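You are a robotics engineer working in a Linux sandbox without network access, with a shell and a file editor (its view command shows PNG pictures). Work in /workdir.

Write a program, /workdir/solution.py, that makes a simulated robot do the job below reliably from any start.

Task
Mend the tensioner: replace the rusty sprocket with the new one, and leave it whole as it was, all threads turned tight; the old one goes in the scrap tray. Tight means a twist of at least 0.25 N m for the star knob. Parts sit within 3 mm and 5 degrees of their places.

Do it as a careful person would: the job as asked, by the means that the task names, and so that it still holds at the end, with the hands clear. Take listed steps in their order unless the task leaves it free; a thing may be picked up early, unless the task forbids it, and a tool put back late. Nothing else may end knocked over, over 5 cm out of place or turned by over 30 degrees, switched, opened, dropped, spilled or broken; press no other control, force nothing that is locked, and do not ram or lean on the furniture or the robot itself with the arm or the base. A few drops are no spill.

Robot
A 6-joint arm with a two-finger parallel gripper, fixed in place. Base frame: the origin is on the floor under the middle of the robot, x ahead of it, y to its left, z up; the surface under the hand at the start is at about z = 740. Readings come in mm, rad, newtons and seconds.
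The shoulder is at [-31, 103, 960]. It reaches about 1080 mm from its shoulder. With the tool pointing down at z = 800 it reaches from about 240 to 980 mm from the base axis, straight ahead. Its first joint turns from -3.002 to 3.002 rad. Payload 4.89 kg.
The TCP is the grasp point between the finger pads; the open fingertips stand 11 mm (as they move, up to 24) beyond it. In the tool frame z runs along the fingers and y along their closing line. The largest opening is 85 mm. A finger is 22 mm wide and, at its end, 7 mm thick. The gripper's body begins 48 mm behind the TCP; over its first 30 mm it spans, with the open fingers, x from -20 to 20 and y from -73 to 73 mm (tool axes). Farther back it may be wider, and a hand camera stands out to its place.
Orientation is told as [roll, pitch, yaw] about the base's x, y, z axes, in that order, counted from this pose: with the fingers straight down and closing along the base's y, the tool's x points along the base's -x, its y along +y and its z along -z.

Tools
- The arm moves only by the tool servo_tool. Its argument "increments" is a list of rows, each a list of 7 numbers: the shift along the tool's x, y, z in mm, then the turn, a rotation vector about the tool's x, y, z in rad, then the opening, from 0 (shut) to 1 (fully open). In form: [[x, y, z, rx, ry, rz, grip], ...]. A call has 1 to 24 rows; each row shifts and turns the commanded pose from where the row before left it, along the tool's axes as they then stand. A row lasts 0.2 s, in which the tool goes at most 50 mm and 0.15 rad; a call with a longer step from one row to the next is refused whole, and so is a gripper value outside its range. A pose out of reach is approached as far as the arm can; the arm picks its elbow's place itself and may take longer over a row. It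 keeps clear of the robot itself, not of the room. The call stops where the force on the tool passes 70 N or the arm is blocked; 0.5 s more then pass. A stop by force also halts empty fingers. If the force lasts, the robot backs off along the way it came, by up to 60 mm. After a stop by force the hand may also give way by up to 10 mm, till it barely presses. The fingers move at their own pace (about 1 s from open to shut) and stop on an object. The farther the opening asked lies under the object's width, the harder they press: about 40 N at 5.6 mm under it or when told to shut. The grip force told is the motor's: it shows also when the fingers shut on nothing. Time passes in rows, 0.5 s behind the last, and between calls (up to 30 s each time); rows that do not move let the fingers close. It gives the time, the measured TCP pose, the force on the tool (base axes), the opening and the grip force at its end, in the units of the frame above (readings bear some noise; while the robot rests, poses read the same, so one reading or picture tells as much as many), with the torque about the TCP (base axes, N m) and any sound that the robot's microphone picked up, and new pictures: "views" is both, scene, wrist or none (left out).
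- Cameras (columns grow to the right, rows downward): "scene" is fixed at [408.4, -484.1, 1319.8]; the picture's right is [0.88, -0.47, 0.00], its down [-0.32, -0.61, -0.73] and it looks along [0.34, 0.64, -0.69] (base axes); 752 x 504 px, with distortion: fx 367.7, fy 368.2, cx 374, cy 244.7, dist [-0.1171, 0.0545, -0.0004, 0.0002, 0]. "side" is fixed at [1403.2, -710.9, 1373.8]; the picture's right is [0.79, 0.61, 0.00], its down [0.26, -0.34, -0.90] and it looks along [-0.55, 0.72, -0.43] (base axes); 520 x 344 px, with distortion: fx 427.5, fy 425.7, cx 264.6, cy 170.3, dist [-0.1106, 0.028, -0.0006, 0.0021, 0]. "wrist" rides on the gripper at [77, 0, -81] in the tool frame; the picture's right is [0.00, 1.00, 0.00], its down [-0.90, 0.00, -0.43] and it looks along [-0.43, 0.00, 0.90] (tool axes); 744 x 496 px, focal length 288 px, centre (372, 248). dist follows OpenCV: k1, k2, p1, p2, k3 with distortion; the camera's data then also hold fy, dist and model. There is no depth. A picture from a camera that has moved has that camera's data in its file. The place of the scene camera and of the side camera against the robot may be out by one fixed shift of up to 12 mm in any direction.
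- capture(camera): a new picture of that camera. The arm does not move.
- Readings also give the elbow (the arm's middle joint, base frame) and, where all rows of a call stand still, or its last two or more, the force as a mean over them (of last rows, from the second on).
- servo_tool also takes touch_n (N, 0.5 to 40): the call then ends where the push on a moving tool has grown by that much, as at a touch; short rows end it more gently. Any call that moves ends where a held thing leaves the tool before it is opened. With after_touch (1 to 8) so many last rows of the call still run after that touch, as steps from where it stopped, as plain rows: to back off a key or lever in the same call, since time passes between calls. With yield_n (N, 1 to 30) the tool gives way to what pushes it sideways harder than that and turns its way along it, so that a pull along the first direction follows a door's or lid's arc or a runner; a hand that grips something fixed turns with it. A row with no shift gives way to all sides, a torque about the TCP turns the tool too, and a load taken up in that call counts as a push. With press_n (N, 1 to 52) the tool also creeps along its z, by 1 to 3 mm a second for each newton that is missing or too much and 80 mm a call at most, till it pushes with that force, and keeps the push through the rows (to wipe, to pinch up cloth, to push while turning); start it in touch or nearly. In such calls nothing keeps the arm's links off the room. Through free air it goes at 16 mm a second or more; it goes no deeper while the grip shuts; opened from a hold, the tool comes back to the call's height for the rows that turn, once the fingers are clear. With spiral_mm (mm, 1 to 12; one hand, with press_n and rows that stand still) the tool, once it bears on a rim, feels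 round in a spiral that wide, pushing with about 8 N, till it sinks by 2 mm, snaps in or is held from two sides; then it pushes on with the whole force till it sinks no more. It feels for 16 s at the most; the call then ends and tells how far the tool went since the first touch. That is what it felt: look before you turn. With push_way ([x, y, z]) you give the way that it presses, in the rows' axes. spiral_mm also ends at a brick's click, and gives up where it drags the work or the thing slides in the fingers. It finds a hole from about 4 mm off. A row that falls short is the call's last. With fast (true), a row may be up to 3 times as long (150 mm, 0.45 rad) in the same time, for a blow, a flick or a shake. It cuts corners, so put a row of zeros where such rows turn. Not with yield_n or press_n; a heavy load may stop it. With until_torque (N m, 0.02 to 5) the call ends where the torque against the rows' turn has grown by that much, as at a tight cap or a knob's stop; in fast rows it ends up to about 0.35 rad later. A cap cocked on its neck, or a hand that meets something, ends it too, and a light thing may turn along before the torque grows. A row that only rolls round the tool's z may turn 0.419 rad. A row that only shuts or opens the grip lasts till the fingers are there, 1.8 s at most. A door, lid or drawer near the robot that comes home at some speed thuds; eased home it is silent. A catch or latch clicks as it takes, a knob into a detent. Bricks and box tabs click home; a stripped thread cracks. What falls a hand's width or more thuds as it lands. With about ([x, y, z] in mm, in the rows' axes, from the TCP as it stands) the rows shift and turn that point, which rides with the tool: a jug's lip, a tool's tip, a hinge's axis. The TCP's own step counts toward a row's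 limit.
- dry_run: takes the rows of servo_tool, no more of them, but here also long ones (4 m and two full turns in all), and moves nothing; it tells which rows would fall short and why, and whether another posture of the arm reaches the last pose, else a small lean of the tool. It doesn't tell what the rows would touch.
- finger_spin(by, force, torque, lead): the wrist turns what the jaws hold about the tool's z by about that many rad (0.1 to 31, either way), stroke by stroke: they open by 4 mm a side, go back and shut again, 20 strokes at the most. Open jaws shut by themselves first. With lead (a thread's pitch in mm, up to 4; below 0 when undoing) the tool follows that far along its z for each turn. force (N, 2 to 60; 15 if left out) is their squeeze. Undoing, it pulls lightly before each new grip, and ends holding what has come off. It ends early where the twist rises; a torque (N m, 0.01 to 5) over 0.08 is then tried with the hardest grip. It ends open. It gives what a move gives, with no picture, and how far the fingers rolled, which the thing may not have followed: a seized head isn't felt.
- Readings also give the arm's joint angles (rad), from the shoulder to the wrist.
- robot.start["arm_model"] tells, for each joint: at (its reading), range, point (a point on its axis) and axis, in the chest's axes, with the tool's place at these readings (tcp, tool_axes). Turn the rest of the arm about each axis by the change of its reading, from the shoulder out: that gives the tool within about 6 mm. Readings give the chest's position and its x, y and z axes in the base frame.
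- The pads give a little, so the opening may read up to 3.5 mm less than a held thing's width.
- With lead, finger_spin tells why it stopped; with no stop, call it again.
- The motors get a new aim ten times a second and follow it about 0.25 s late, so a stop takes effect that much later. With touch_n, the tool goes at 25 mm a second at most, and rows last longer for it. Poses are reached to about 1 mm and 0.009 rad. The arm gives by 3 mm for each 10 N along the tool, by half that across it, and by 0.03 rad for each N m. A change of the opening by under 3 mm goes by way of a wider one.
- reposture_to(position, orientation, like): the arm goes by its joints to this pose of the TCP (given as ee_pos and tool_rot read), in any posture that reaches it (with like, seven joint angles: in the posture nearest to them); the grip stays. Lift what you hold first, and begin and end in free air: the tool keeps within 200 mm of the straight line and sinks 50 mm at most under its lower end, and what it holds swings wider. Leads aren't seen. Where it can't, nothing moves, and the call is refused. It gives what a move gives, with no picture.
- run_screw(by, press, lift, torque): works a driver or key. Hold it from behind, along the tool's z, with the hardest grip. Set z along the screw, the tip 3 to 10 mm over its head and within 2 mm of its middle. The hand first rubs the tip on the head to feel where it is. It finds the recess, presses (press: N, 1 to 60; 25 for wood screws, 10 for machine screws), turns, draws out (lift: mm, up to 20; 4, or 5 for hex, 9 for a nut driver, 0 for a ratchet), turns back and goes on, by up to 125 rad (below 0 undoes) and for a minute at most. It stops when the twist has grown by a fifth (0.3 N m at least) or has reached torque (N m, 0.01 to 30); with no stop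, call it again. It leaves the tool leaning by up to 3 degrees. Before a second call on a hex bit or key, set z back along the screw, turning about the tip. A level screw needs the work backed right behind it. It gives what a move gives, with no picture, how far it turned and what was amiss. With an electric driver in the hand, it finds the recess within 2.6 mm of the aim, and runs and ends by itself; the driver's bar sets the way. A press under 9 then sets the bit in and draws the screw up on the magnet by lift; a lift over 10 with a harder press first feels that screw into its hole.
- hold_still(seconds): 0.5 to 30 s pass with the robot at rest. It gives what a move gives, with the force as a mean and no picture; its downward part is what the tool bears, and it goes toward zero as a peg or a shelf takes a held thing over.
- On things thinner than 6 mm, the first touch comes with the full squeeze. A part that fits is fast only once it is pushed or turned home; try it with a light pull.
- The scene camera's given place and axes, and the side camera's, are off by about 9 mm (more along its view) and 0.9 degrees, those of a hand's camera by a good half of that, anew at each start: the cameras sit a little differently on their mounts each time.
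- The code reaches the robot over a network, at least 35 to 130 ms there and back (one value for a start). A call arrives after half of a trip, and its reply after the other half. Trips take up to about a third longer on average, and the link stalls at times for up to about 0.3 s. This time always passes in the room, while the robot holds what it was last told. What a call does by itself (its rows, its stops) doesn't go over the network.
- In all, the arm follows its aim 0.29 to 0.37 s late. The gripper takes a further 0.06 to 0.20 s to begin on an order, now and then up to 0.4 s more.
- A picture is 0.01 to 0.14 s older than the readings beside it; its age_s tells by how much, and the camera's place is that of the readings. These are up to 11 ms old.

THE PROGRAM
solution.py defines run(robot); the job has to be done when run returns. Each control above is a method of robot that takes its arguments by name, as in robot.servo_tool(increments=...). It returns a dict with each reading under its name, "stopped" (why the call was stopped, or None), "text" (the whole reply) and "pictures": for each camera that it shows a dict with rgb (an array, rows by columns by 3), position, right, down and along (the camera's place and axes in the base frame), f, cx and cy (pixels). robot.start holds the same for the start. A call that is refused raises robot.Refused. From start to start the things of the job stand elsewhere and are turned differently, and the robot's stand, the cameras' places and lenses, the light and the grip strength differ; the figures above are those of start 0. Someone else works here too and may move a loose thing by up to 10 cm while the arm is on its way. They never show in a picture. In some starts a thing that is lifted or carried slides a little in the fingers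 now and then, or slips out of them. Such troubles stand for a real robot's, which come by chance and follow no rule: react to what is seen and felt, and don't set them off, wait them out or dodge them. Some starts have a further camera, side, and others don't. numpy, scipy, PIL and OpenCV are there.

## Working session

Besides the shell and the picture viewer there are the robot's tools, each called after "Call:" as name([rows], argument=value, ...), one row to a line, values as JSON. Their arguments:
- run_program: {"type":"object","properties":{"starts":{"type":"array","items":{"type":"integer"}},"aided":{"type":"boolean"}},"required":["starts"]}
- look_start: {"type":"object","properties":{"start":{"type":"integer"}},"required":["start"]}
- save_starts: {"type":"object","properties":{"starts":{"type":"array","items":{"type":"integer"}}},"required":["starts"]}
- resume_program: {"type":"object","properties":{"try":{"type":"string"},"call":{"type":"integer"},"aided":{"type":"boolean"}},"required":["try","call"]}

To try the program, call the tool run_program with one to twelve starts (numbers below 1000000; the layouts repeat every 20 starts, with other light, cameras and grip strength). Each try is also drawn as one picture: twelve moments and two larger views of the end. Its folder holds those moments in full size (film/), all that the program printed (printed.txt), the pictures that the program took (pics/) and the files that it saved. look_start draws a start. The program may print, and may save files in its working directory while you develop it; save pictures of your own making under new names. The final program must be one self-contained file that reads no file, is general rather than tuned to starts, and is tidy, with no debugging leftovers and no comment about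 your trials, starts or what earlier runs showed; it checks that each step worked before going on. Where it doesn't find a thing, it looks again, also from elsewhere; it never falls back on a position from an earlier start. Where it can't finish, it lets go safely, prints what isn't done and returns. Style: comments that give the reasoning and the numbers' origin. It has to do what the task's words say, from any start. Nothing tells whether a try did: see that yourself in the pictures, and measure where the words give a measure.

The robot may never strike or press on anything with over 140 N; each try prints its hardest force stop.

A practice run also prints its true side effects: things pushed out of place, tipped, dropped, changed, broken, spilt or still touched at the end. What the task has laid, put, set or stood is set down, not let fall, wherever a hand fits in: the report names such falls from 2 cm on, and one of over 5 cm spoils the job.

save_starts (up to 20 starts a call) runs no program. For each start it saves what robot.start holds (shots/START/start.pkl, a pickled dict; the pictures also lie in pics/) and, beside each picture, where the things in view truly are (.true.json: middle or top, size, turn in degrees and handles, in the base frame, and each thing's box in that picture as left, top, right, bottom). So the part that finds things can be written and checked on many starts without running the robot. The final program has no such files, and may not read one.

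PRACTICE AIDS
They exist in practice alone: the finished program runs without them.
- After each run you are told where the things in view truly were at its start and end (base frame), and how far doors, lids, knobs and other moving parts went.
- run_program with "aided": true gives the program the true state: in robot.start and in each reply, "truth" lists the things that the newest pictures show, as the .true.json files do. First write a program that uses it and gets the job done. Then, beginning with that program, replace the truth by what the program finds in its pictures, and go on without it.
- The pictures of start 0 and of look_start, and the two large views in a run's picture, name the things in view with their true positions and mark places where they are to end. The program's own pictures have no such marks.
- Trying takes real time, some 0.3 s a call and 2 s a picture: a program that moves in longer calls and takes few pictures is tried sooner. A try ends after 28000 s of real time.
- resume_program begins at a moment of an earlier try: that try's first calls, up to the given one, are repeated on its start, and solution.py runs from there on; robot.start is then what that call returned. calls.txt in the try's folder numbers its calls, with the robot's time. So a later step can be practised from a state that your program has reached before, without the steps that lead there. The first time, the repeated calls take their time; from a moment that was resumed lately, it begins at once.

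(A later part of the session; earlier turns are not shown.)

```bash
        for _ in range(3):
            try:
                return step(*args)
            except Trouble as trouble:
                print(f"Trying again: {trouble}.")
        raise Impasse("too many")

    def do(self):
        self.find_tensioner()
        self.insist(self.find, NEW)
        self.insist(self.find, TRAY)
        for part in (KNOB, GUARD, COLLAR):
            self.insist(self.put_aside, part)
        self.insist(self.scrap)
        for part in (NEW, COLLAR, GUARD, KNOB):
            self.insist(self.mount, part)
        self.insist(self.tighten)
        self.overlook(self.axle - 60 * heading(self.ahead))


def run(robot):
    job = Job(robot)
    try:
        job.do()
    except Impasse as reason:
        print(reason)
EOF
cat >> dev/p1.py <<'EOF'
class Carried:
    """An edge of a part, given in a frame of the hand's choosing."""

    def __init__(self, edge, offset):
        self.edge, self.offset = edge, offset
        self.channel, self.sign, self.least = edge.channel, edge.sign, edge.least

    def visible(self, view, at):
        points, normals = self.edge.visible(view, at @ self.offset)
        return apply(self.offset, points), normals


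EOF
sed -i '1i from dataclasses import dataclass\n' dev/p1.py
cat > dev/tail.py <<'EOF'


# ======== development wrapper (not part of the final program)
import pickle, traceback, inspect, time
np.set_printoptions(precision=2,suppress=True,linewidth=200)
class Spy:
    Refused=None
    def __init__(s,robot):
        s.r=robot; s.start=robot.start; s.Refused=robot.Refused; s.n=0; s.last=robot.start; s.job=None; s.views=[]
    def who(s):
        return '>'.join(f.function for f in inspect.stack()[2:][::-1] if f.function not in ('send','picture','look','go','run','do','_run','insist','call','<module>','<listcomp>','main'))[-70:]
    def __getattr__(s,name):
        f=getattr(s.r,name)
        def call(**kw):
            rep=f(**kw); s.n+=1
            if name=='capture':
                pic={k:v for k,v in rep['pictures'][kw['camera']].items() if k!='rgb'}
                j=s.job
                s.views.append(dict(n=s.n,who=s.who(),pic=pic,cam=kw['camera'],ee_pos=s.last['ee_pos'],tool_rot=s.last['tool_rot'],width=s.last['gripper_width'],truth=rep.get('truth'),
                    mount=j and j.arm.mount,frame=j and j.frame,held=j and j.held and j.held.name,grasp=j and j.grasp,seen=j and {p.name:a for p,a in j.seen.items()}))
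                cv2.imwrite(f'v{s.n:03d}.png',rep['pictures'][kw['camera']]['rgb'][:,:,::-1],[cv2.IMWRITE_PNG_COMPRESSION,6])
                print(f'#{s.n} PIC',s.who())
            elif 'ee_pos' in rep:
                s.last=rep
                extra={k:v for k,v in rep.items() if k in('fingers rolled','sound','sounds','heard')}
                print(f'#{s.n} {rep["clock"]}',s.who()[-40:],rep['ee_pos'],rep['tool_rot'],'F',rep['force'],'Mz',rep['moment'][2],'w',rep['gripper_width'],rep['grip_force'],(rep['stopped'] or '')[:110],extra or '')
            return rep
        return call
Job.note=lambda s,*w: print('NOTE',*w)
_init=Job.__init__
def _init2(s,robot):
    _init(s,robot); robot.job=s
Job.__init__=_init2
_measure=Job.measure
def _measure2(s,g):
    ok=_measure(s,g)
    if ok:
        y=np.round(yaw_of(s.frame)/(np.pi/4))*np.pi/4; uv=turn(-y*UP)@s.frame[:3,3]
        print('NOTE frame err u,v,z,deg',wrap(uv[:2],10),round(s.bench-740,2),round(np.degrees(yaw_of(s.frame)-y),2),'mount',s.arm.mount[:3,3])
    else: print('NOTE measure failed')
    return ok
Job.measure=_measure2
_run=run
def run(robot):
    spy=Spy(robot)
    try: _run(spy)
    except Exception: print('NOTE CRASH'); traceback.print_exc(file=__import__('sys').stdout)
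    pickle.dump(spy.views,open('views.pkl','wb'))
    print('NOTE end')
EOF
cat > dev/build.sh <<'EOF'
#!/bin/bash
cd /workdir
cat dev/p1.py dev/p2.py dev/p3.py > dev/core.py
if [ "$1" = final ]; then cp dev/core.py solution.py; else cat dev/core.py dev/tail.py > solution.py; fi
python3 -c "import ast;ast.parse(open('solution.py').read())"
EOF
chmod +x dev/build.sh; dev/build.sh
cat > dev/t4.py <<'EOF'
import sys,pickle,json; sys.path.insert(0,'dev')
from core import *
np.set_printoptions(precision=0,suppress=True,linewidth=200)
for s in range(20):
    d=pickle.load(open(f'shots/{s}/start.pkl','rb'))
    g=[x for c in ['scene','side','wrist'] for x in json.load(open(f'shots/{s}/pics/000_{c}.true.json'))['things'] if x['name']=='chain guard'][0]['centre']
    out=[]
    for n,p in d['pictures'].items():
        v=View(p,camera_pose(p)) if n!='wrist' else View(p,inverse(tool_pose(d))@camera_pose(p),tool_pose(d),85)
        out.append((n,[int(distance(a[:3,3],g)) for a in box_guesses(GUARD,v,786)[:3] if 300<np.hypot(*a[:2,3])<REACH]))
    print(s,out)
EOF
python3 dev/t4.py
```

```text
(307, 173) [ 43.011 -40.745  10.   ]
(535, 173) [-113.77   -40.097   10.   ]
(314, 272) [45.021 36.952 10.   ]
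(341, 204) [ 19.926 -21.786  20.   ]
(498, 204) [-87.504 -21.169  20.   ]
(587, 234) [-148.066   -2.632   30.   ]
(543, 212) [-107.281  -21.876   40.   ]
0 [('scene', [25]), ('wrist', [31]), ('side', [15])]
1 [('scene', [9]), ('wrist', [9]), ('side', [17])]
2 [('scene', [20]), ('wrist', [4]), ('side', [41])]
3 [('scene', [239, 267]), ('wrist', [4, 232]), ('side', [34, 535, 231])]
4 [('scene', [31]), ('wrist', [17, 246]), ('side', [17, 248, 591])]
5 [('scene', [3]), ('wrist', [3, 251]), ('side', [39])]
6 [('scene', [20, 320, 150]), ('wrist', [14]), ('side', [22, 322])]
7 [('scene', [8]), ('wrist', [20, 188]), ('side', [204, 51, 84])]
8 [('scene', [5]), ('wrist', [6, 237]), ('side', [223, 28])]
9 [('scene', [27]), ('wrist', [5, 297, 165]), ('side', [7, 303])]
10 [('scene', [12]), ('wrist', [33, 237]), ('side', [40, 278, 540])]
11 [('scene', [5]), ('wrist', [14]), ('side', [8])]
12 [('scene', [19, 274]), ('wrist', [14, 248, 210]), ('side', [27, 230])]
13 [('scene', [11, 560]), ('wrist', [4, 312, 312]), ('side', [300, 13, 319])]
14 [('scene', [14]), ('wrist', [142]), ('side', [32, 128, 178])]
15 [('scene', [19, 274]), ('wrist', [12]), ('side', [39, 400, 524])]
16 [('scene', [3]), ('wrist', [1, 326, 176]), ('side', [31, 323, 514])]
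17 [('scene', [10, 996]), ('wrist', [3, 212]), ('side', [22])]
18 [('scene', [24]), ('wrist', [12, 235, 195]), ('side', [20, 241])]
19 [('scene', [18]), ('wrist', [6, 187]), ('side', [323, 13, 291])]
```

```bash
cd /workdir; ls -la . dev runs; wc -l dev/p1.py dev/p2.py dev/p3.py dev/tail.py; cat dev/build.sh; cat dev/p1.py
```

```text
.:
total 84
drwxr-xr-x  8 agent agent  4096 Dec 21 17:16 .
drwxr-xr-x 22 root  root   4096 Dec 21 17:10 ..
drwxr-xr-x  2 agent agent  4096 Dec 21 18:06 dev
drwxr-xr-x  2 agent agent  4096 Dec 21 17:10 pics
drwxr-xr-x  9 agent agent  4096 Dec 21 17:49 runs
drwxr-xr-x 22 agent agent  4096 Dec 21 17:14 shots
-rw-r--r--  1 agent agent 51445 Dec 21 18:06 solution.py
drwxr-xr-x  3 agent agent  4096 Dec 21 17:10 start0
drwxr-xr-x  2 agent agent  4096 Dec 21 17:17 v

dev:
total 176
drwxr-xr-x 2 agent agent  4096 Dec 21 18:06 .
drwxr-xr-x 8 agent agent  4096 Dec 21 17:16 ..
-rw-r--r-- 1 agent agent  2781 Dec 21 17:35 base.py
-rwxr-xr-x 1 agent agent   239 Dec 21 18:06 build.sh
-rw-r--r-- 1 agent agent 48962 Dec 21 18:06 core.py
-rw-r--r-- 1 agent agent  1047 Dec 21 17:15 e1.py
-rw-r--r-- 1 agent agent   806 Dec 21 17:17 e2.py
-rw-r--r-- 1 agent agent  1661 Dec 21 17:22 e3.py
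-rw-r--r-- 1 agent agent  1653 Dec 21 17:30 e4.py
-rw-r--r-- 1 agent agent  2297 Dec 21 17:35 e5.py
-rw-r--r-- 1 agent agent  2116 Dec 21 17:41 e6.py
-rw-r--r-- 1 agent agent   541 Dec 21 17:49 e7.py
-rw-r--r-- 1 agent agent   656 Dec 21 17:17 mont.py
-rw-r--r-- 1 agent agent   278 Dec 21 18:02 mount0.pkl
-rw-r--r-- 1 agent agent 13520 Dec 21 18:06 p1.py
-rw-r--r-- 1 agent agent 12266 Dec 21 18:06 p2.py
-rw-r--r-- 1 agent agent 23176 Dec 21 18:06 p3.py
-rw-r--r-- 1 agent agent  2579 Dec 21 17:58 t1.py
-rw-r--r-- 1 agent agent   858 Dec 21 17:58 t2.py
-rw-r--r-- 1 agent agent  3146 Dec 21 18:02 t3.py
-rw-r--r-- 1 agent agent   659 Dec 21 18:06 t4.py
-rw-r--r-- 1 agent agent  2483 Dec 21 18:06 tail.py
-rw-r--r-- 1 agent agent  3033 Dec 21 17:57 vis0.py

runs:
total 36
drwxr-xr-x 9 agent agent 4096 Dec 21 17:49 .
drwxr-xr-x 8 agent agent 4096 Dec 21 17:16 ..
drwxr-xr-x 4 agent agent 4096 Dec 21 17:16 002_start0
drwxr-xr-x 4 agent agent 4096 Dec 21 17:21 003_start0
drwxr-xr-x 4 agent agent 4096 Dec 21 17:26 004_start0
drwxr-xr-x 4 agent agent 4096 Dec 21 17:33 005_start0
drwxr-xr-x 4 agent agent 4096 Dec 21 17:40 006_start0
drwxr-xr-x 4 agent agent 4096 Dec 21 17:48 007_start0
drwxr-xr-x 4 agent agent 4096 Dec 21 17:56 008_start0
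  301 dev/p1.py
  255 dev/p2.py
  467 dev/p3.py
   49 dev/tail.py
 1072 total
#!/bin/bash
cd /workdir
cat dev/p1.py dev/p2.py dev/p3.py > dev/core.py
if [ "$1" = final ]; then cp dev/core.py solution.py; else cat dev/core.py dev/tail.py > solution.py; fi
python3 -c "import ast;ast.parse(open('solution.py').read())"
from dataclasses import dataclass

import cv2
import numpy as np
from scipy.ndimage import gaussian_filter1d
from scipy.optimize import least_squares
from scipy.spatial.transform import Rotation

UP = np.array([0.0, 0.0, 1.0])
FINGERS_DOWN = np.diag([-1.0, 1.0, -1.0])  # the tool's axes at roll = pitch = yaw = 0
FULL_OPENING = 85.0


# ---------------------------------------------------------------- poses (4 x 4 matrices)

def turn(vector):
    return Rotation.from_rotvec(vector).as_matrix()


def pose(place, axes=np.eye(3)):
    matrix = np.eye(4)
    matrix[:3, :3], matrix[:3, 3] = axes, place
    return matrix


def upright(xy, z, yaw=0.0):
    return pose([xy[0], xy[1], z], turn(yaw * UP))


def nudged(matrix, change):
    """The pose shifted by change[:3] and turned by change[3:], both in its own axes."""
    return matrix @ pose(change[:3], turn(change[3:]))


def apply(matrix, points):
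    return np.asarray(points, float) @ matrix[:3, :3].T + matrix[:3, 3]


def inverse(matrix):
    return np.linalg.inv(matrix)


def yaw_of(matrix):
    return np.arctan2(matrix[1, 0], matrix[0, 0])


def heading(angle):
    return np.array([np.cos(angle), np.sin(angle)])


def wrap(angle, period=2 * np.pi):
    return (angle + period / 2) % period - period / 2


def distance(a, b):
    """Distance on the floor plan."""
    return float(np.hypot(a[0] - b[0], a[1] - b[1]))


def tool_pose(reply):
    axes = Rotation.from_euler("xyz", reply["tool_rot"]).as_matrix() @ FINGERS_DOWN
    return pose(reply["ee_pos"], axes)


def camera_pose(picture):
    axes = np.array([picture["right"], picture["down"], picture["along"]], float).T
    return pose(picture["position"], Rotation.from_matrix(axes).as_matrix())


def tip_reach(opening):
    """How far the fingertips stand beyond the TCP.

    They swing on a 57 mm link, which gives the stated 11 mm when open and 24 mm when shut.
    """
    return np.sqrt(56.85 ** 2 - (opening / 2 - 5.44) ** 2) - 32.1


# ---------------------------------------------------------------- pictures

class View:
    """One picture as a pinhole camera, with colours scaled so that the grey bench reads 1."""

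    def __init__(self, picture, mount, tool=np.eye(4), opening=None):
        rgb, self.f = picture["rgb"], picture["f"]
        self.centre = np.array([picture["cx"], picture["cy"]])
        if picture.get("dist") is not None:
            given, ideal = (np.array([[self.f, 0, self.centre[0]], [0, fy, self.centre[1]], [0, 0, 1]])
                            for fy in (picture.get("fy", self.f), self.f))
            rgb = cv2.undistort(rgb, given, np.array(picture["dist"], float), None, ideal)
        rgb = rgb.astype(np.float32)
        self.mount, self.tool, self.opening = mount, tool, opening
        self.size = np.array(rgb.shape[1::-1])
        sample = rgb[::4, ::4].reshape(-1, 3)
        grey = sample[np.ptp(sample, axis=1) < 0.3 * sample.max(axis=1)]
        grey = grey[grey.sum(axis=1) >= 0.6 * np.percentile(grey.sum(axis=1), 90)]
        self.rgb = rgb / np.median(grey, axis=0)
        r, g, b = cv2.split(self.rgb)
        self.channels = {"light": (r + g + b) / 3, "dark": 1 - np.maximum(np.maximum(r, g), b),
                         "yellow": np.minimum(r, g) - b, "red": r - np.maximum(g, b)}
        self.hand = self.hand_mask()

    @property
    def camera(self):
        return self.tool @ self.mount

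    def project(self, points, mount=None):
        local = apply(inverse(self.camera if mount is None else self.tool @ mount), points)
        return local[..., :2] / np.maximum(local[..., 2:], 1.0) * self.f + self.centre

    def on_plane(self, pixels, z):
        """Where the rays through these pixels meet the level z (far away if they never do)."""
        rays = np.c_[(np.reshape(pixels, (-1, 2)) - self.centre) / self.f, np.ones(np.size(pixels) // 2)]
        rays, eye = rays @ self.camera[:3, :3].T, self.camera[:3, 3]
        return eye + rays * ((z - eye[2]) / np.minimum(rays[:, 2], -1e-3))[:, None]

    def hand_mask(self):
        """The pixels that the gripper covers: its pads, finger links and palm as padded boxes."""
        mask = np.zeros(self.size[::-1], np.uint8)
        if self.opening is None:
            return mask
        half, tip = self.opening / 2, tip_reach(self.opening)
        # Each piece joins two rectangles, given as (z, half width in x, inner y, outer y).
        pieces = [((tip + 1.5, 12.5, half - 1, half + 9), (tip - 36, 14, half - 1, half + 20)),
                  ((tip - 37, 19, half - 1, half + 24), (-62, 19, min(half, 12) - 3, 72)),
                  ((-52, 21, 0, 42), (-64, 38, 0, 42))]
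        for side in (-1, 1):
            for piece in pieces:
                corners = [(sx * x, side * y, z) for z, x, *ys in piece for y in ys for sx in (-1, 1)]
                pixels = np.clip(self.project(apply(self.tool, corners)), -3000, 3000)
                cv2.fillConvexPoly(mask, cv2.convexHull(pixels.astype(np.int32)), 1)
        return mask

    def inside(self, pixels):
        return np.all((pixels > 3) & (pixels < self.size - 4), axis=-1)

    def clear(self, pixels):
        """Which of these pixels lie in the picture and off the gripper."""
        index = np.clip(np.round(pixels), 0, self.size - 1).astype(int)
        return self.inside(pixels) & (self.hand[index[..., 1], index[..., 0]] == 0)

    def sample(self, channel, pixels):
        image = self.rgb if channel == "rgb" else self.channels[channel]
        grid = (pixels[None] if pixels.ndim == 2 else pixels).astype(np.float32)
        values = cv2.remap(image, grid[..., 0], grid[..., 1], cv2.INTER_LINEAR, borderMode=cv2.BORDER_REPLICATE)
        return values[0] if pixels.ndim == 2 else values

    def plan(self, channel, centre, z, half, step):
        """The level z seen from straight above: values, which of them are valid, and their places."""
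        ticks = np.arange(-half, half + step / 2, step)
        x, y = np.meshgrid(centre[0] + ticks, centre[1] + ticks)
        points = np.dstack([x, y, np.full_like(x, z)])
        pixels = self.project(points)
        return self.sample(channel, pixels), self.clear(pixels), points[..., :2]

    def patches(self, colour):
        """Outlines (pixels) of the yellow or red patches."""
        hue = cv2.cvtColor(self.rgb, cv2.COLOR_RGB2HSV)[..., 0]
        right_hue = np.abs(wrap(hue - {"yellow": 52, "red": 0}[colour], 360)) < 14
        strong = self.channels[colour] > np.maximum(0.12, 0.35 * self.rgb.max(axis=2))
        mask = cv2.morphologyEx((right_hue & strong).astype(np.uint8), cv2.MORPH_CLOSE, np.ones((3, 3)))
        contours, _ = cv2.findContours(mask, cv2.RETR_EXTERNAL, cv2.CHAIN_APPROX_NONE)
        return [c[:, 0].astype(float) for c in contours if cv2.contourArea(c) > 30]

    def edges_near(self, channel, sign, pixels, normals, reach):
        """The steepest step within reach along each normal, and its slope (bench brightness a pixel).

        sign is -1 if the channel falls along the normal, 1 if it rises, 0 if it may do either.
        """
        ticks = np.arange(-reach - 1.5, reach + 1.51, 0.25)
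        profile = self.sample(channel, pixels[:, None] + ticks[None, :, None] * normals[:, None])
        slope = 4 * gaussian_filter1d(profile, 2.5, axis=1, order=1, mode="nearest")
        slope = slope * sign if sign else np.abs(slope)
        peak = np.zeros_like(slope)
        peak[:, 1:-1] = np.where((slope[:, 1:-1] >= slope[:, 2:]) & (slope[:, 1:-1] > slope[:, :-2]),
                                 slope[:, 1:-1], 0)
        best = np.argmax((peak * np.exp(-0.5 * (ticks / reach) ** 2))[:, 2:-2], axis=1) + 2
        rows = np.arange(len(best))
        before, at, after = (slope[rows, best + k] for k in (-1, 0, 1))
        fine = np.clip(0.5 * (before - after) / np.minimum(before - 2 * at + after, -1e-9), -1, 1)
        return pixels + normals * (ticks[best] + 0.25 * fine)[:, None], peak[rows, best]


# ---------------------------------------------------------------- shapes and their fit to pictures

def circle(radius, z, count=60):
    angles = np.linspace(0, 2 * np.pi, count, endpoint=False)
    return np.c_[radius * np.cos(angles), radius * np.sin(angles), np.full(count, z)]


class Rim:
    """A round edge on a part's upper side; sign tells how the channel changes outward across it."""

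    def __init__(self, radius, z, sign, least, channel="light"):
        self.radius, self.z, self.sign, self.least, self.channel = radius, z, sign, least, channel
        self.points = circle(radius, z)

    def visible(self, view, at):
        pixels = view.project(apply(at, self.points))
        along = np.roll(pixels, -1, axis=0) - np.roll(pixels, 1, axis=0)
        normals = np.c_[along[:, 1], -along[:, 0]] / (np.linalg.norm(along, axis=1)[:, None] + 1e-9)
        return self.points, normals * np.sign(np.sum(normals * (pixels - pixels.mean(axis=0))))


class Outline:
    """The silhouette of a one-coloured solid, lofted through closed sections of equal point count."""

    sign = -1

    def __init__(self, sections, channel, least):
        self.sections, self.channel, self.least = np.array(sections), channel, least
        self.points = self.sections.reshape(-1, 3)

    def visible(self, view, at):
        fine = 4  # the solid is drawn at four times the picture's resolution
        pixels = np.clip(view.project(apply(at, self.sections)), -100, view.size + 100)
        pixels = (pixels - np.floor(pixels.min(axis=(0, 1))) + 4) * fine
        corners = np.round(pixels * 16).astype(np.int32)
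        drawn = np.zeros((pixels.max(axis=(0, 1))[::-1] + 4 * fine).astype(int), np.uint8)
        walls = [quad for a, b in zip(corners, corners[1:])
                 for quad in np.stack([a, np.roll(a, 1, axis=0), np.roll(b, 1, axis=0), b], axis=1)]
        for face in [*corners, *walls]:
            cv2.fillPoly(drawn, [face], 1, shift=4)
        depth = cv2.distanceTransform(drawn, cv2.DIST_L2, 3)
        soft = cv2.GaussianBlur(drawn.astype(np.float32), (0, 0), fine)
        x, y = np.round(pixels.reshape(-1, 2)).astype(int).T
        outward = np.c_[soft[y, x - 1] - soft[y, x + 1], soft[y - 1, x] - soft[y + 1, x]]
        steep = np.linalg.norm(outward, axis=1)
        keep = (depth[y, x] < 1.5) & (steep > 0.12)
        return self.points[keep], outward[keep] / steep[keep, None]


def match(shape, at, view, reach):
    """For each edge of a shape: its points in sight, their normals, the steps found, which are real."""
    matches = []
    for edge in shape:
        points, normals = edge.visible(view, at)
        placed = apply(at, points)
        pixels = view.project(placed)
        seen = view.clear(pixels)
        if view.opening is not None and edge.channel != "dark":
            # The camera sits between the fingers' planes, so they hide nothing that is between them.
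            local = apply(inverse(view.tool), placed)
            seen |= view.inside(pixels) & (np.abs(local[:, 1]) < view.opening / 2 + 0.5) & (local[:, 0] > -75)
        if seen.any():
            found, slope = view.edges_near(edge.channel, edge.sign, pixels[seen], normals[seen], reach)
            matches.append((points[seen], normals[seen], found, slope > edge.least))
    return matches


def support(shape, at, view):
    """The share of the shape's edge points in sight that have a real step within a pixel."""
    hits = [real & (np.linalg.norm(view.project(apply(at, points)) - found, axis=1) < 1.0)
            for points, _, found, real in match(shape, at, view, 1.5)]
    return float(np.sum([h.sum() for h in hits]) / max(sum(map(len, hits)), 50))


def fit(items, views, reaches, mount_play=None):
    """Moves each (shape, pose, play) of items till its edges lie on those of the views.

    play holds the likely size of the pose's six errors (mm, rad), 0 for those that are known.
    With mount_play the hand camera's mount is fitted too, and put into the views.
    """
    plays = np.array([play for _, _, play in items] + [mount_play or [0] * 6], float)
    loose, mount = plays > 0, views[0].mount

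    def unpack(x):
        changes = np.zeros_like(plays)
        changes[loose] = x * plays[loose]
        return [nudged(item[1], c) for item, c in zip(items, changes)], nudged(mount, changes[-1])

    def misfit(x, pairs):
        poses, new_mount = unpack(x)
        gaps = [np.sum((view.project(apply(poses[k], points), new_mount) - found) * normals, axis=1)
                for view, k, points, normals, found in pairs]
        return np.concatenate(gaps + [0.3 * x])  # an edge is good to about 0.3 pixels

    x = np.zeros(loose.sum())
    poses = unpack(x)[0]
    for reach in reaches:
        pairs = [(view, k, points[real], normals[real], found[real])
                 for view in views for k, item in enumerate(items)
                 for points, normals, found, real in match(item[0], poses[k], view, reach)]
        x = least_squares(misfit, x, args=(pairs,), loss="cauchy", f_scale=max(reach / 5, 0.4), max_nfev=25).x
        poses, new_mount = unpack(x)
        for view in views:
            view.mount = new_mount
    return poses


class Carried:
    """An edge of a part, given in a frame of the hand's choosing."""

    def __init__(self, edge, offset):
        self.edge, self.offset = edge, offset
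        self.channel, self.sign, self.least = edge.channel, edge.sign, edge.least

    def visible(self, view, at):
        points, normals = self.edge.visible(view, at @ self.offset)
        return apply(self.offset, points), normals
```

```bash
cd /workdir; cat dev/p2.py
```

```text
# ---------------------------------------------------------------- the parts
# Sizes are measured off the parts, in mm. A part's origin is under its middle; heights of the
# tensioner are above the bench, and its own frame has x from the guard's pin toward the axle.

STUD_TOP = 75.5      # the axle ends in an M10 stud
PITCH = 1.5          # of M10
THREAD = 8.5         # how far over its seat the knob stands when its thread begins to take
GUARD_HOLES = (25.0, -45.0)  # along the guard: for the axle, for the pin
TRAY_HALF, TRAY_RIM, TRAY_FLOOR = 65.0, 30.0, 4.0


def guard_shape(length=119.3, width=54.0, height=14.6, sheet=2.6):
    """A U channel along x with its open side down."""
    half = ([(y, height - sheet) for y in np.linspace(0, width / 2 - sheet, 9)[1:]]
            + [(width / 2 - sheet, 0.5)] + [(width / 2, z) for z in np.linspace(0.5, height - 0.7, 5)]
            + [(y, height) for y in np.linspace(width / 2 - 0.7, 0, 9)[:-1]])
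    profile = half + [(-y, z) for y, z in reversed(half)]
    return [Outline([[(x, y, z) for y, z in profile] for x in np.linspace(-length / 2, length / 2, 31)],
                    "yellow", 0.05)]


def knob_shape():
    """A six-lobed head, a lobe along x, on a round boss."""
    lobes = 17.5 + 2.0 * np.cos(6 * np.linspace(0, 2 * np.pi, 96, endpoint=False))
    head = [circle(lobes, z, 96) for z in (24.6, 19.4, 14.2)]
    return [Outline(head + [circle(9.5, z, 96) for z in (14.2, 0.0)], "dark", 0.03)]


def tray_shape():
    """A square with rounded corners."""
    around = circle(1.0, 0.0, 80)
    radius = TRAY_HALF / np.sum(np.abs(around) ** 12, axis=1) ** (1 / 12)
    return [Outline([circle(radius, z, 80) for z in (0.0, TRAY_RIM)], "red", 0.04)]


@dataclass(eq=False)
class Part:
    name: str
    shape: list
    half: tuple     # half its length and width
    height: float
    width: float    # between the pads, where it is gripped
    tips: float     # the fingertips' height over its foot when it is gripped
    seat: float     # its foot's height when it is mounted
    period: float   # the turn after which it grips the same; 0 for round parts


# A sprocket shows as the black seal of its bearing, between two metal races.
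SEAL = [Rim(8.8, 20.0, -1, 0.05), Rim(13.5, 20.0, 1, 0.015)]
KNOB = Part("star knob", knob_shape(), (20, 20), 27.5, 39.0, 11.0, 60.7, np.pi / 3)
GUARD = Part("chain guard", guard_shape(), (60, 27), 14.6, 54.0, 3.0, 46.1, np.pi)
# The collar mirrors what is over it, so it may be lighter or darker than what is around it.
COLLAR = Part("spacer collar", [Rim(6.25, 12.0, 0, 0.02), Rim(11.0, 12.0, 0, 0.02)], (11, 11), 12.0, 22.0, 2.5, 46.0, 0)
OLD = Part("rusty sprocket", SEAL, (29, 29), 20.0, 33.5, 9.5, 26.0, 0)
NEW = Part("new sprocket", SEAL, (29, 29), 20.0, 33.5, 9.5, 26.0, 0)
TRAY = Part("scrap tray", tray_shape(), (TRAY_HALF, TRAY_HALF), TRAY_RIM, 0, 0, 0, np.pi / 2)


# ---------------------------------------------------------------- finding parts in a picture

def peaks(score, places, count, gap):
    """The places of the highest local maxima, best first; gap is in cells."""
    top = (score >= cv2.dilate(score, np.ones((gap, gap)))) & (score > 0)
    return places[top][np.argsort(-score[top])[:count]]


def ring_guesses(part, view, centre, z, half):
    """Places where the picture's gradients run radially all round each of the part's rims."""
    light, valid, places = view.plan("light", centre, z + part.height, half, 0.8)
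    light = cv2.GaussianBlur(light, (0, 0), 0.8)
    gx, gy = (cv2.Scharr(light, cv2.CV_32F, *axis) / 32 for axis in ((1, 0), (0, 1)))
    size = np.hypot(gx, gy) + 0.02  # so that faint steps count less and strong ones no more
    gx, gy = gx / size * valid, gy / size * valid
    x, y = np.meshgrid(*[np.arange(-20, 21) * 0.8] * 2)
    angle, score = np.arctan2(y, x), np.inf
    for rim in part.shape:
        ring = np.exp(-0.5 * ((np.hypot(x, y) - rim.radius) / 0.6) ** 2)
        # Where the step may go either way, the doubled angle makes both ways count alike.
        fields, order = ((gx * rim.sign, gy * rim.sign), 1) if rim.sign else ((gx * gx - gy * gy, 2 * gx * gy), 2)
        votes = sum(cv2.filter2D(field.astype(np.float32), -1, ring * wave(order * angle) / ring.sum())
                    for field, wave in zip(fields, (np.cos, np.sin)))
        score = np.minimum(score, votes)
    return [upright(xy, z) for xy in peaks(score - 0.1, places, 4, 9)]


def knob_guesses(view, centre, z, half):
    """Places of black patches of the head's size, each with the head's turn."""
    dark, valid, places = view.plan("dark", centre, z + 21, half, 1.0)
    black = ((dark > 0.6) & valid).astype(np.float32)
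    radius = np.hypot(*np.meshgrid(*[np.arange(-32, 33)] * 2))
    disc, ring = radius < 17, (radius > 25) & (radius < 32)
    score = cv2.filter2D(black, -1, disc / disc.sum() - ring / ring.sum())
    guesses = []
    for xy in peaks(score - 0.3, places, 3, 21):
        turns = [upright(xy, z, yaw) for yaw in np.arange(6) * KNOB.period / 6]
        lobes = [view.sample("dark", view.project(apply(at, circle(18.0, 22.0, 6)))).mean() for at in turns]
        guesses.append(turns[int(np.argmax(lobes))])
    return guesses


def box_guesses(part, view, z):
    """Poses of the yellow or red patches, those whose size is nearest to the part's first."""
    guesses = []
    for patch in view.patches(part.shape[0].channel):
        points = view.on_plane(patch, z + 0.7 * part.height)[:, :2]
        middle, size, angle = cv2.minAreaRect(points.astype(np.float32))
        if size[0] < size[1]:
            size, angle = size[::-1], angle + 90
        misfit = np.abs(np.log(np.maximum(size, 1) / (2 * np.array(part.half) + 5))).sum()
        if misfit < 1.2:
            guesses.append((misfit, upright(middle, z, np.radians(angle))))
    return [at for _, at in sorted(guesses, key=lambda guess: guess[0])]


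def facing_axle(view, guard):
    """The guard's pose with x toward its axle hole, told by where its top is not yellow."""
    both = [guard, nudged(guard, np.pi * np.r_[0, 0, 0, UP])]
    spots = np.concatenate([circle(2.0, GUARD.height, 8) + [x, 0, 0] for x in GUARD_HOLES])
    return min(both, key=lambda at: view.sample("yellow", view.project(apply(at, spots))).mean())


def is_rusty(view, sprocket):
    r, g, b = np.median(view.sample("rgb", view.project(apply(sprocket, circle(20.5, 7.0)))), axis=0)
    return r > 1.35 * g and r > 1.5 * b


def refine(part, view, at, play=4.0, reaches=(5, 3, 2, 2)):
    """The pose of an upright part at a known height, and how well the picture bears it out."""
    at, = fit([(part.shape, at, [play, play, 0, 0, 0, 0.2 if part.period else 0])], [view], reaches)
    share = support(part.shape, at, view)
    if part in (OLD, NEW) and is_rusty(view, at) != (part is OLD):
        share = 0.0
    return at, share


def detect(part, view, centre, z, half):
    """All poses within half of centre at which the part stands upright on the level z, best first."""
    if part in (GUARD, TRAY):
        guesses = [at for at in box_guesses(part, view, z) if distance(at[:3, 3], centre) < 1.5 * half]
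        fits = [refine(part, view, at, 10.0, (14, 9, 5, 3, 2)) for at in guesses[:3]]
    else:
        guesses = knob_guesses(view, centre, z, half) if part is KNOB else ring_guesses(part, view, centre, z, half)
        fits = [refine(part, view, at, 2.0, (3, 2, 2)) for at in guesses]
    least = 0.3 if part is TRAY else 0.6
    poses = [at for at, share in sorted(fits, key=lambda f: -f[1]) if share > least]
    return [facing_axle(view, at) for at in poses] if part is GUARD else poses


# ---------------------------------------------------------------- the arm

class Trouble(Exception):
    """A step has not worked, but may be tried again."""


class Impasse(Exception):
    """The job cannot be finished."""


class Arm:
    """Moves to absolute poses. Rows count from the commanded pose, so that pose is tracked here."""

    def __init__(self, robot):
        self.robot, self.reading = robot, robot.start
        self.aim = self.state
        self.opening = self.reading["gripper_width"]
        self.mount = inverse(self.tool) @ camera_pose(self.picture())

    @property
    def tool(self):
        return tool_pose(self.reading)

    @property
    def state(self):
        """The measured x, y, z, roll, pitch and yaw."""
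        state = np.r_[self.reading["ee_pos"], self.reading["tool_rot"]]
        state[5] = self.unwound(state[5])
        return state

    def unwound(self, yaw):
        """The yaw counted on from the first joint's, so that no turn runs into the wrist's stop."""
        first = self.reading["joint angles"][0]
        return first + wrap(yaw - first)

    def holds(self, part):
        return self.reading["grip_force"] > 5 and abs(self.reading["gripper_width"] - part.width) < 4.5

    def picture(self, camera="wrist"):
        return self.robot.capture(camera=camera)["pictures"][camera]

    def look(self):
        return View(self.picture(), self.mount, self.tool, self.reading["gripper_width"])

    def send(self, rows, **options):
        grip = float(np.clip(self.opening / FULL_OPENING, 0, 1))
        self.reading = self.robot.servo_tool(increments=[[*map(float, row), grip] for row in rows], **options)
        return self.reading["stopped"]

    def move(self, xy=None, z=None, yaw=None, pitch=0.0, opening=None, step=40.0, touch=None):
        """Goes straight to a pose, in rows of step mm; returns why it stopped short, or None."""
        goal = self.aim.copy()
        goal[:2] = goal[:2] if xy is None else xy[:2]
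        goal[2] = goal[2] if z is None else z
        goal[3:] = 0.0, pitch, goal[5] if yaw is None else self.unwound(yaw)
        self.opening = self.opening if opening is None else opening
        way = goal - self.aim
        count = int(np.ceil(max(np.linalg.norm(way[:3]) / step, np.abs(way[3:]).sum() / 0.14, 1)))
        states = self.aim + np.outer(np.linspace(0, 1, count + 1), way)
        poses = [tool_pose({"ee_pos": s[:3], "tool_rot": s[3:]}) for s in states]
        steps = [inverse(a) @ b for a, b in zip(poses, poses[1:])]
        rows = [np.r_[s[:3, 3], Rotation.from_matrix(s[:3, :3]).as_rotvec()] for s in steps]
        rows.append(np.zeros(6))  # lets the arm come to rest
        for first in range(0, len(rows), 24):
            stopped = self.send(rows[first:first + 24], **({"touch_n": touch} if touch else {}))
            if stopped:
                # The commanded pose stays on the line, about as far along as the tool got.
                scale = np.r_[1, 1, 1, 300, 300, 300] ** 2
                share = np.sum((self.state - self.aim) * way * scale) / max(np.sum(way * way * scale), 1e-9)
                self.aim = self.aim + share * way
                if np.linalg.norm((self.state - self.aim)[:3]) > 3:
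                    self.aim = self.state
                return stopped
        self.aim = goal
        return None

    def go(self, *args, **options):
        """A move through free air."""
        stopped = self.move(*args, **options)
        if stopped:
            raise Trouble(f"a move ended early ({stopped})")

    def settle(self, xy, z, yaw=None, pitch=0.0, within=0.3):
        """Poses are reached to 1 mm but read to 0.1 mm, so the error is fed back a few times."""
        yaw = self.aim[5] if yaw is None else yaw
        for _ in range(7):
            self.go(xy, z, yaw, pitch, step=15)
            error = self.state - self.aim
            tilted = np.abs(error[3:]) > 0.006
            if np.hypot(*error[:2]) < within and np.abs(error[3:]).max() < 0.012:
                return
            self.aim = self.aim + error * np.r_[0.6, 0.6, 0.3, 0.5 * tilted]

    def fingers(self, opening):
        self.opening = opening
        return self.send([np.zeros(6)] * 3)

    def spin(self, **options):
        self.reading = self.robot.finger_spin(**options)
        self.aim = self.state
        self.opening = 0.0 if self.reading["grip_force"] > 5 else self.reading["gripper_width"]
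        return self.reading["stopped"]

    def feel_in(self):
        """Lets a part that bears on a rim feel round for its hole."""
        self.send([np.zeros(6)] * 5, press_n=10, spiral_mm=4)
        self.aim = self.state
```

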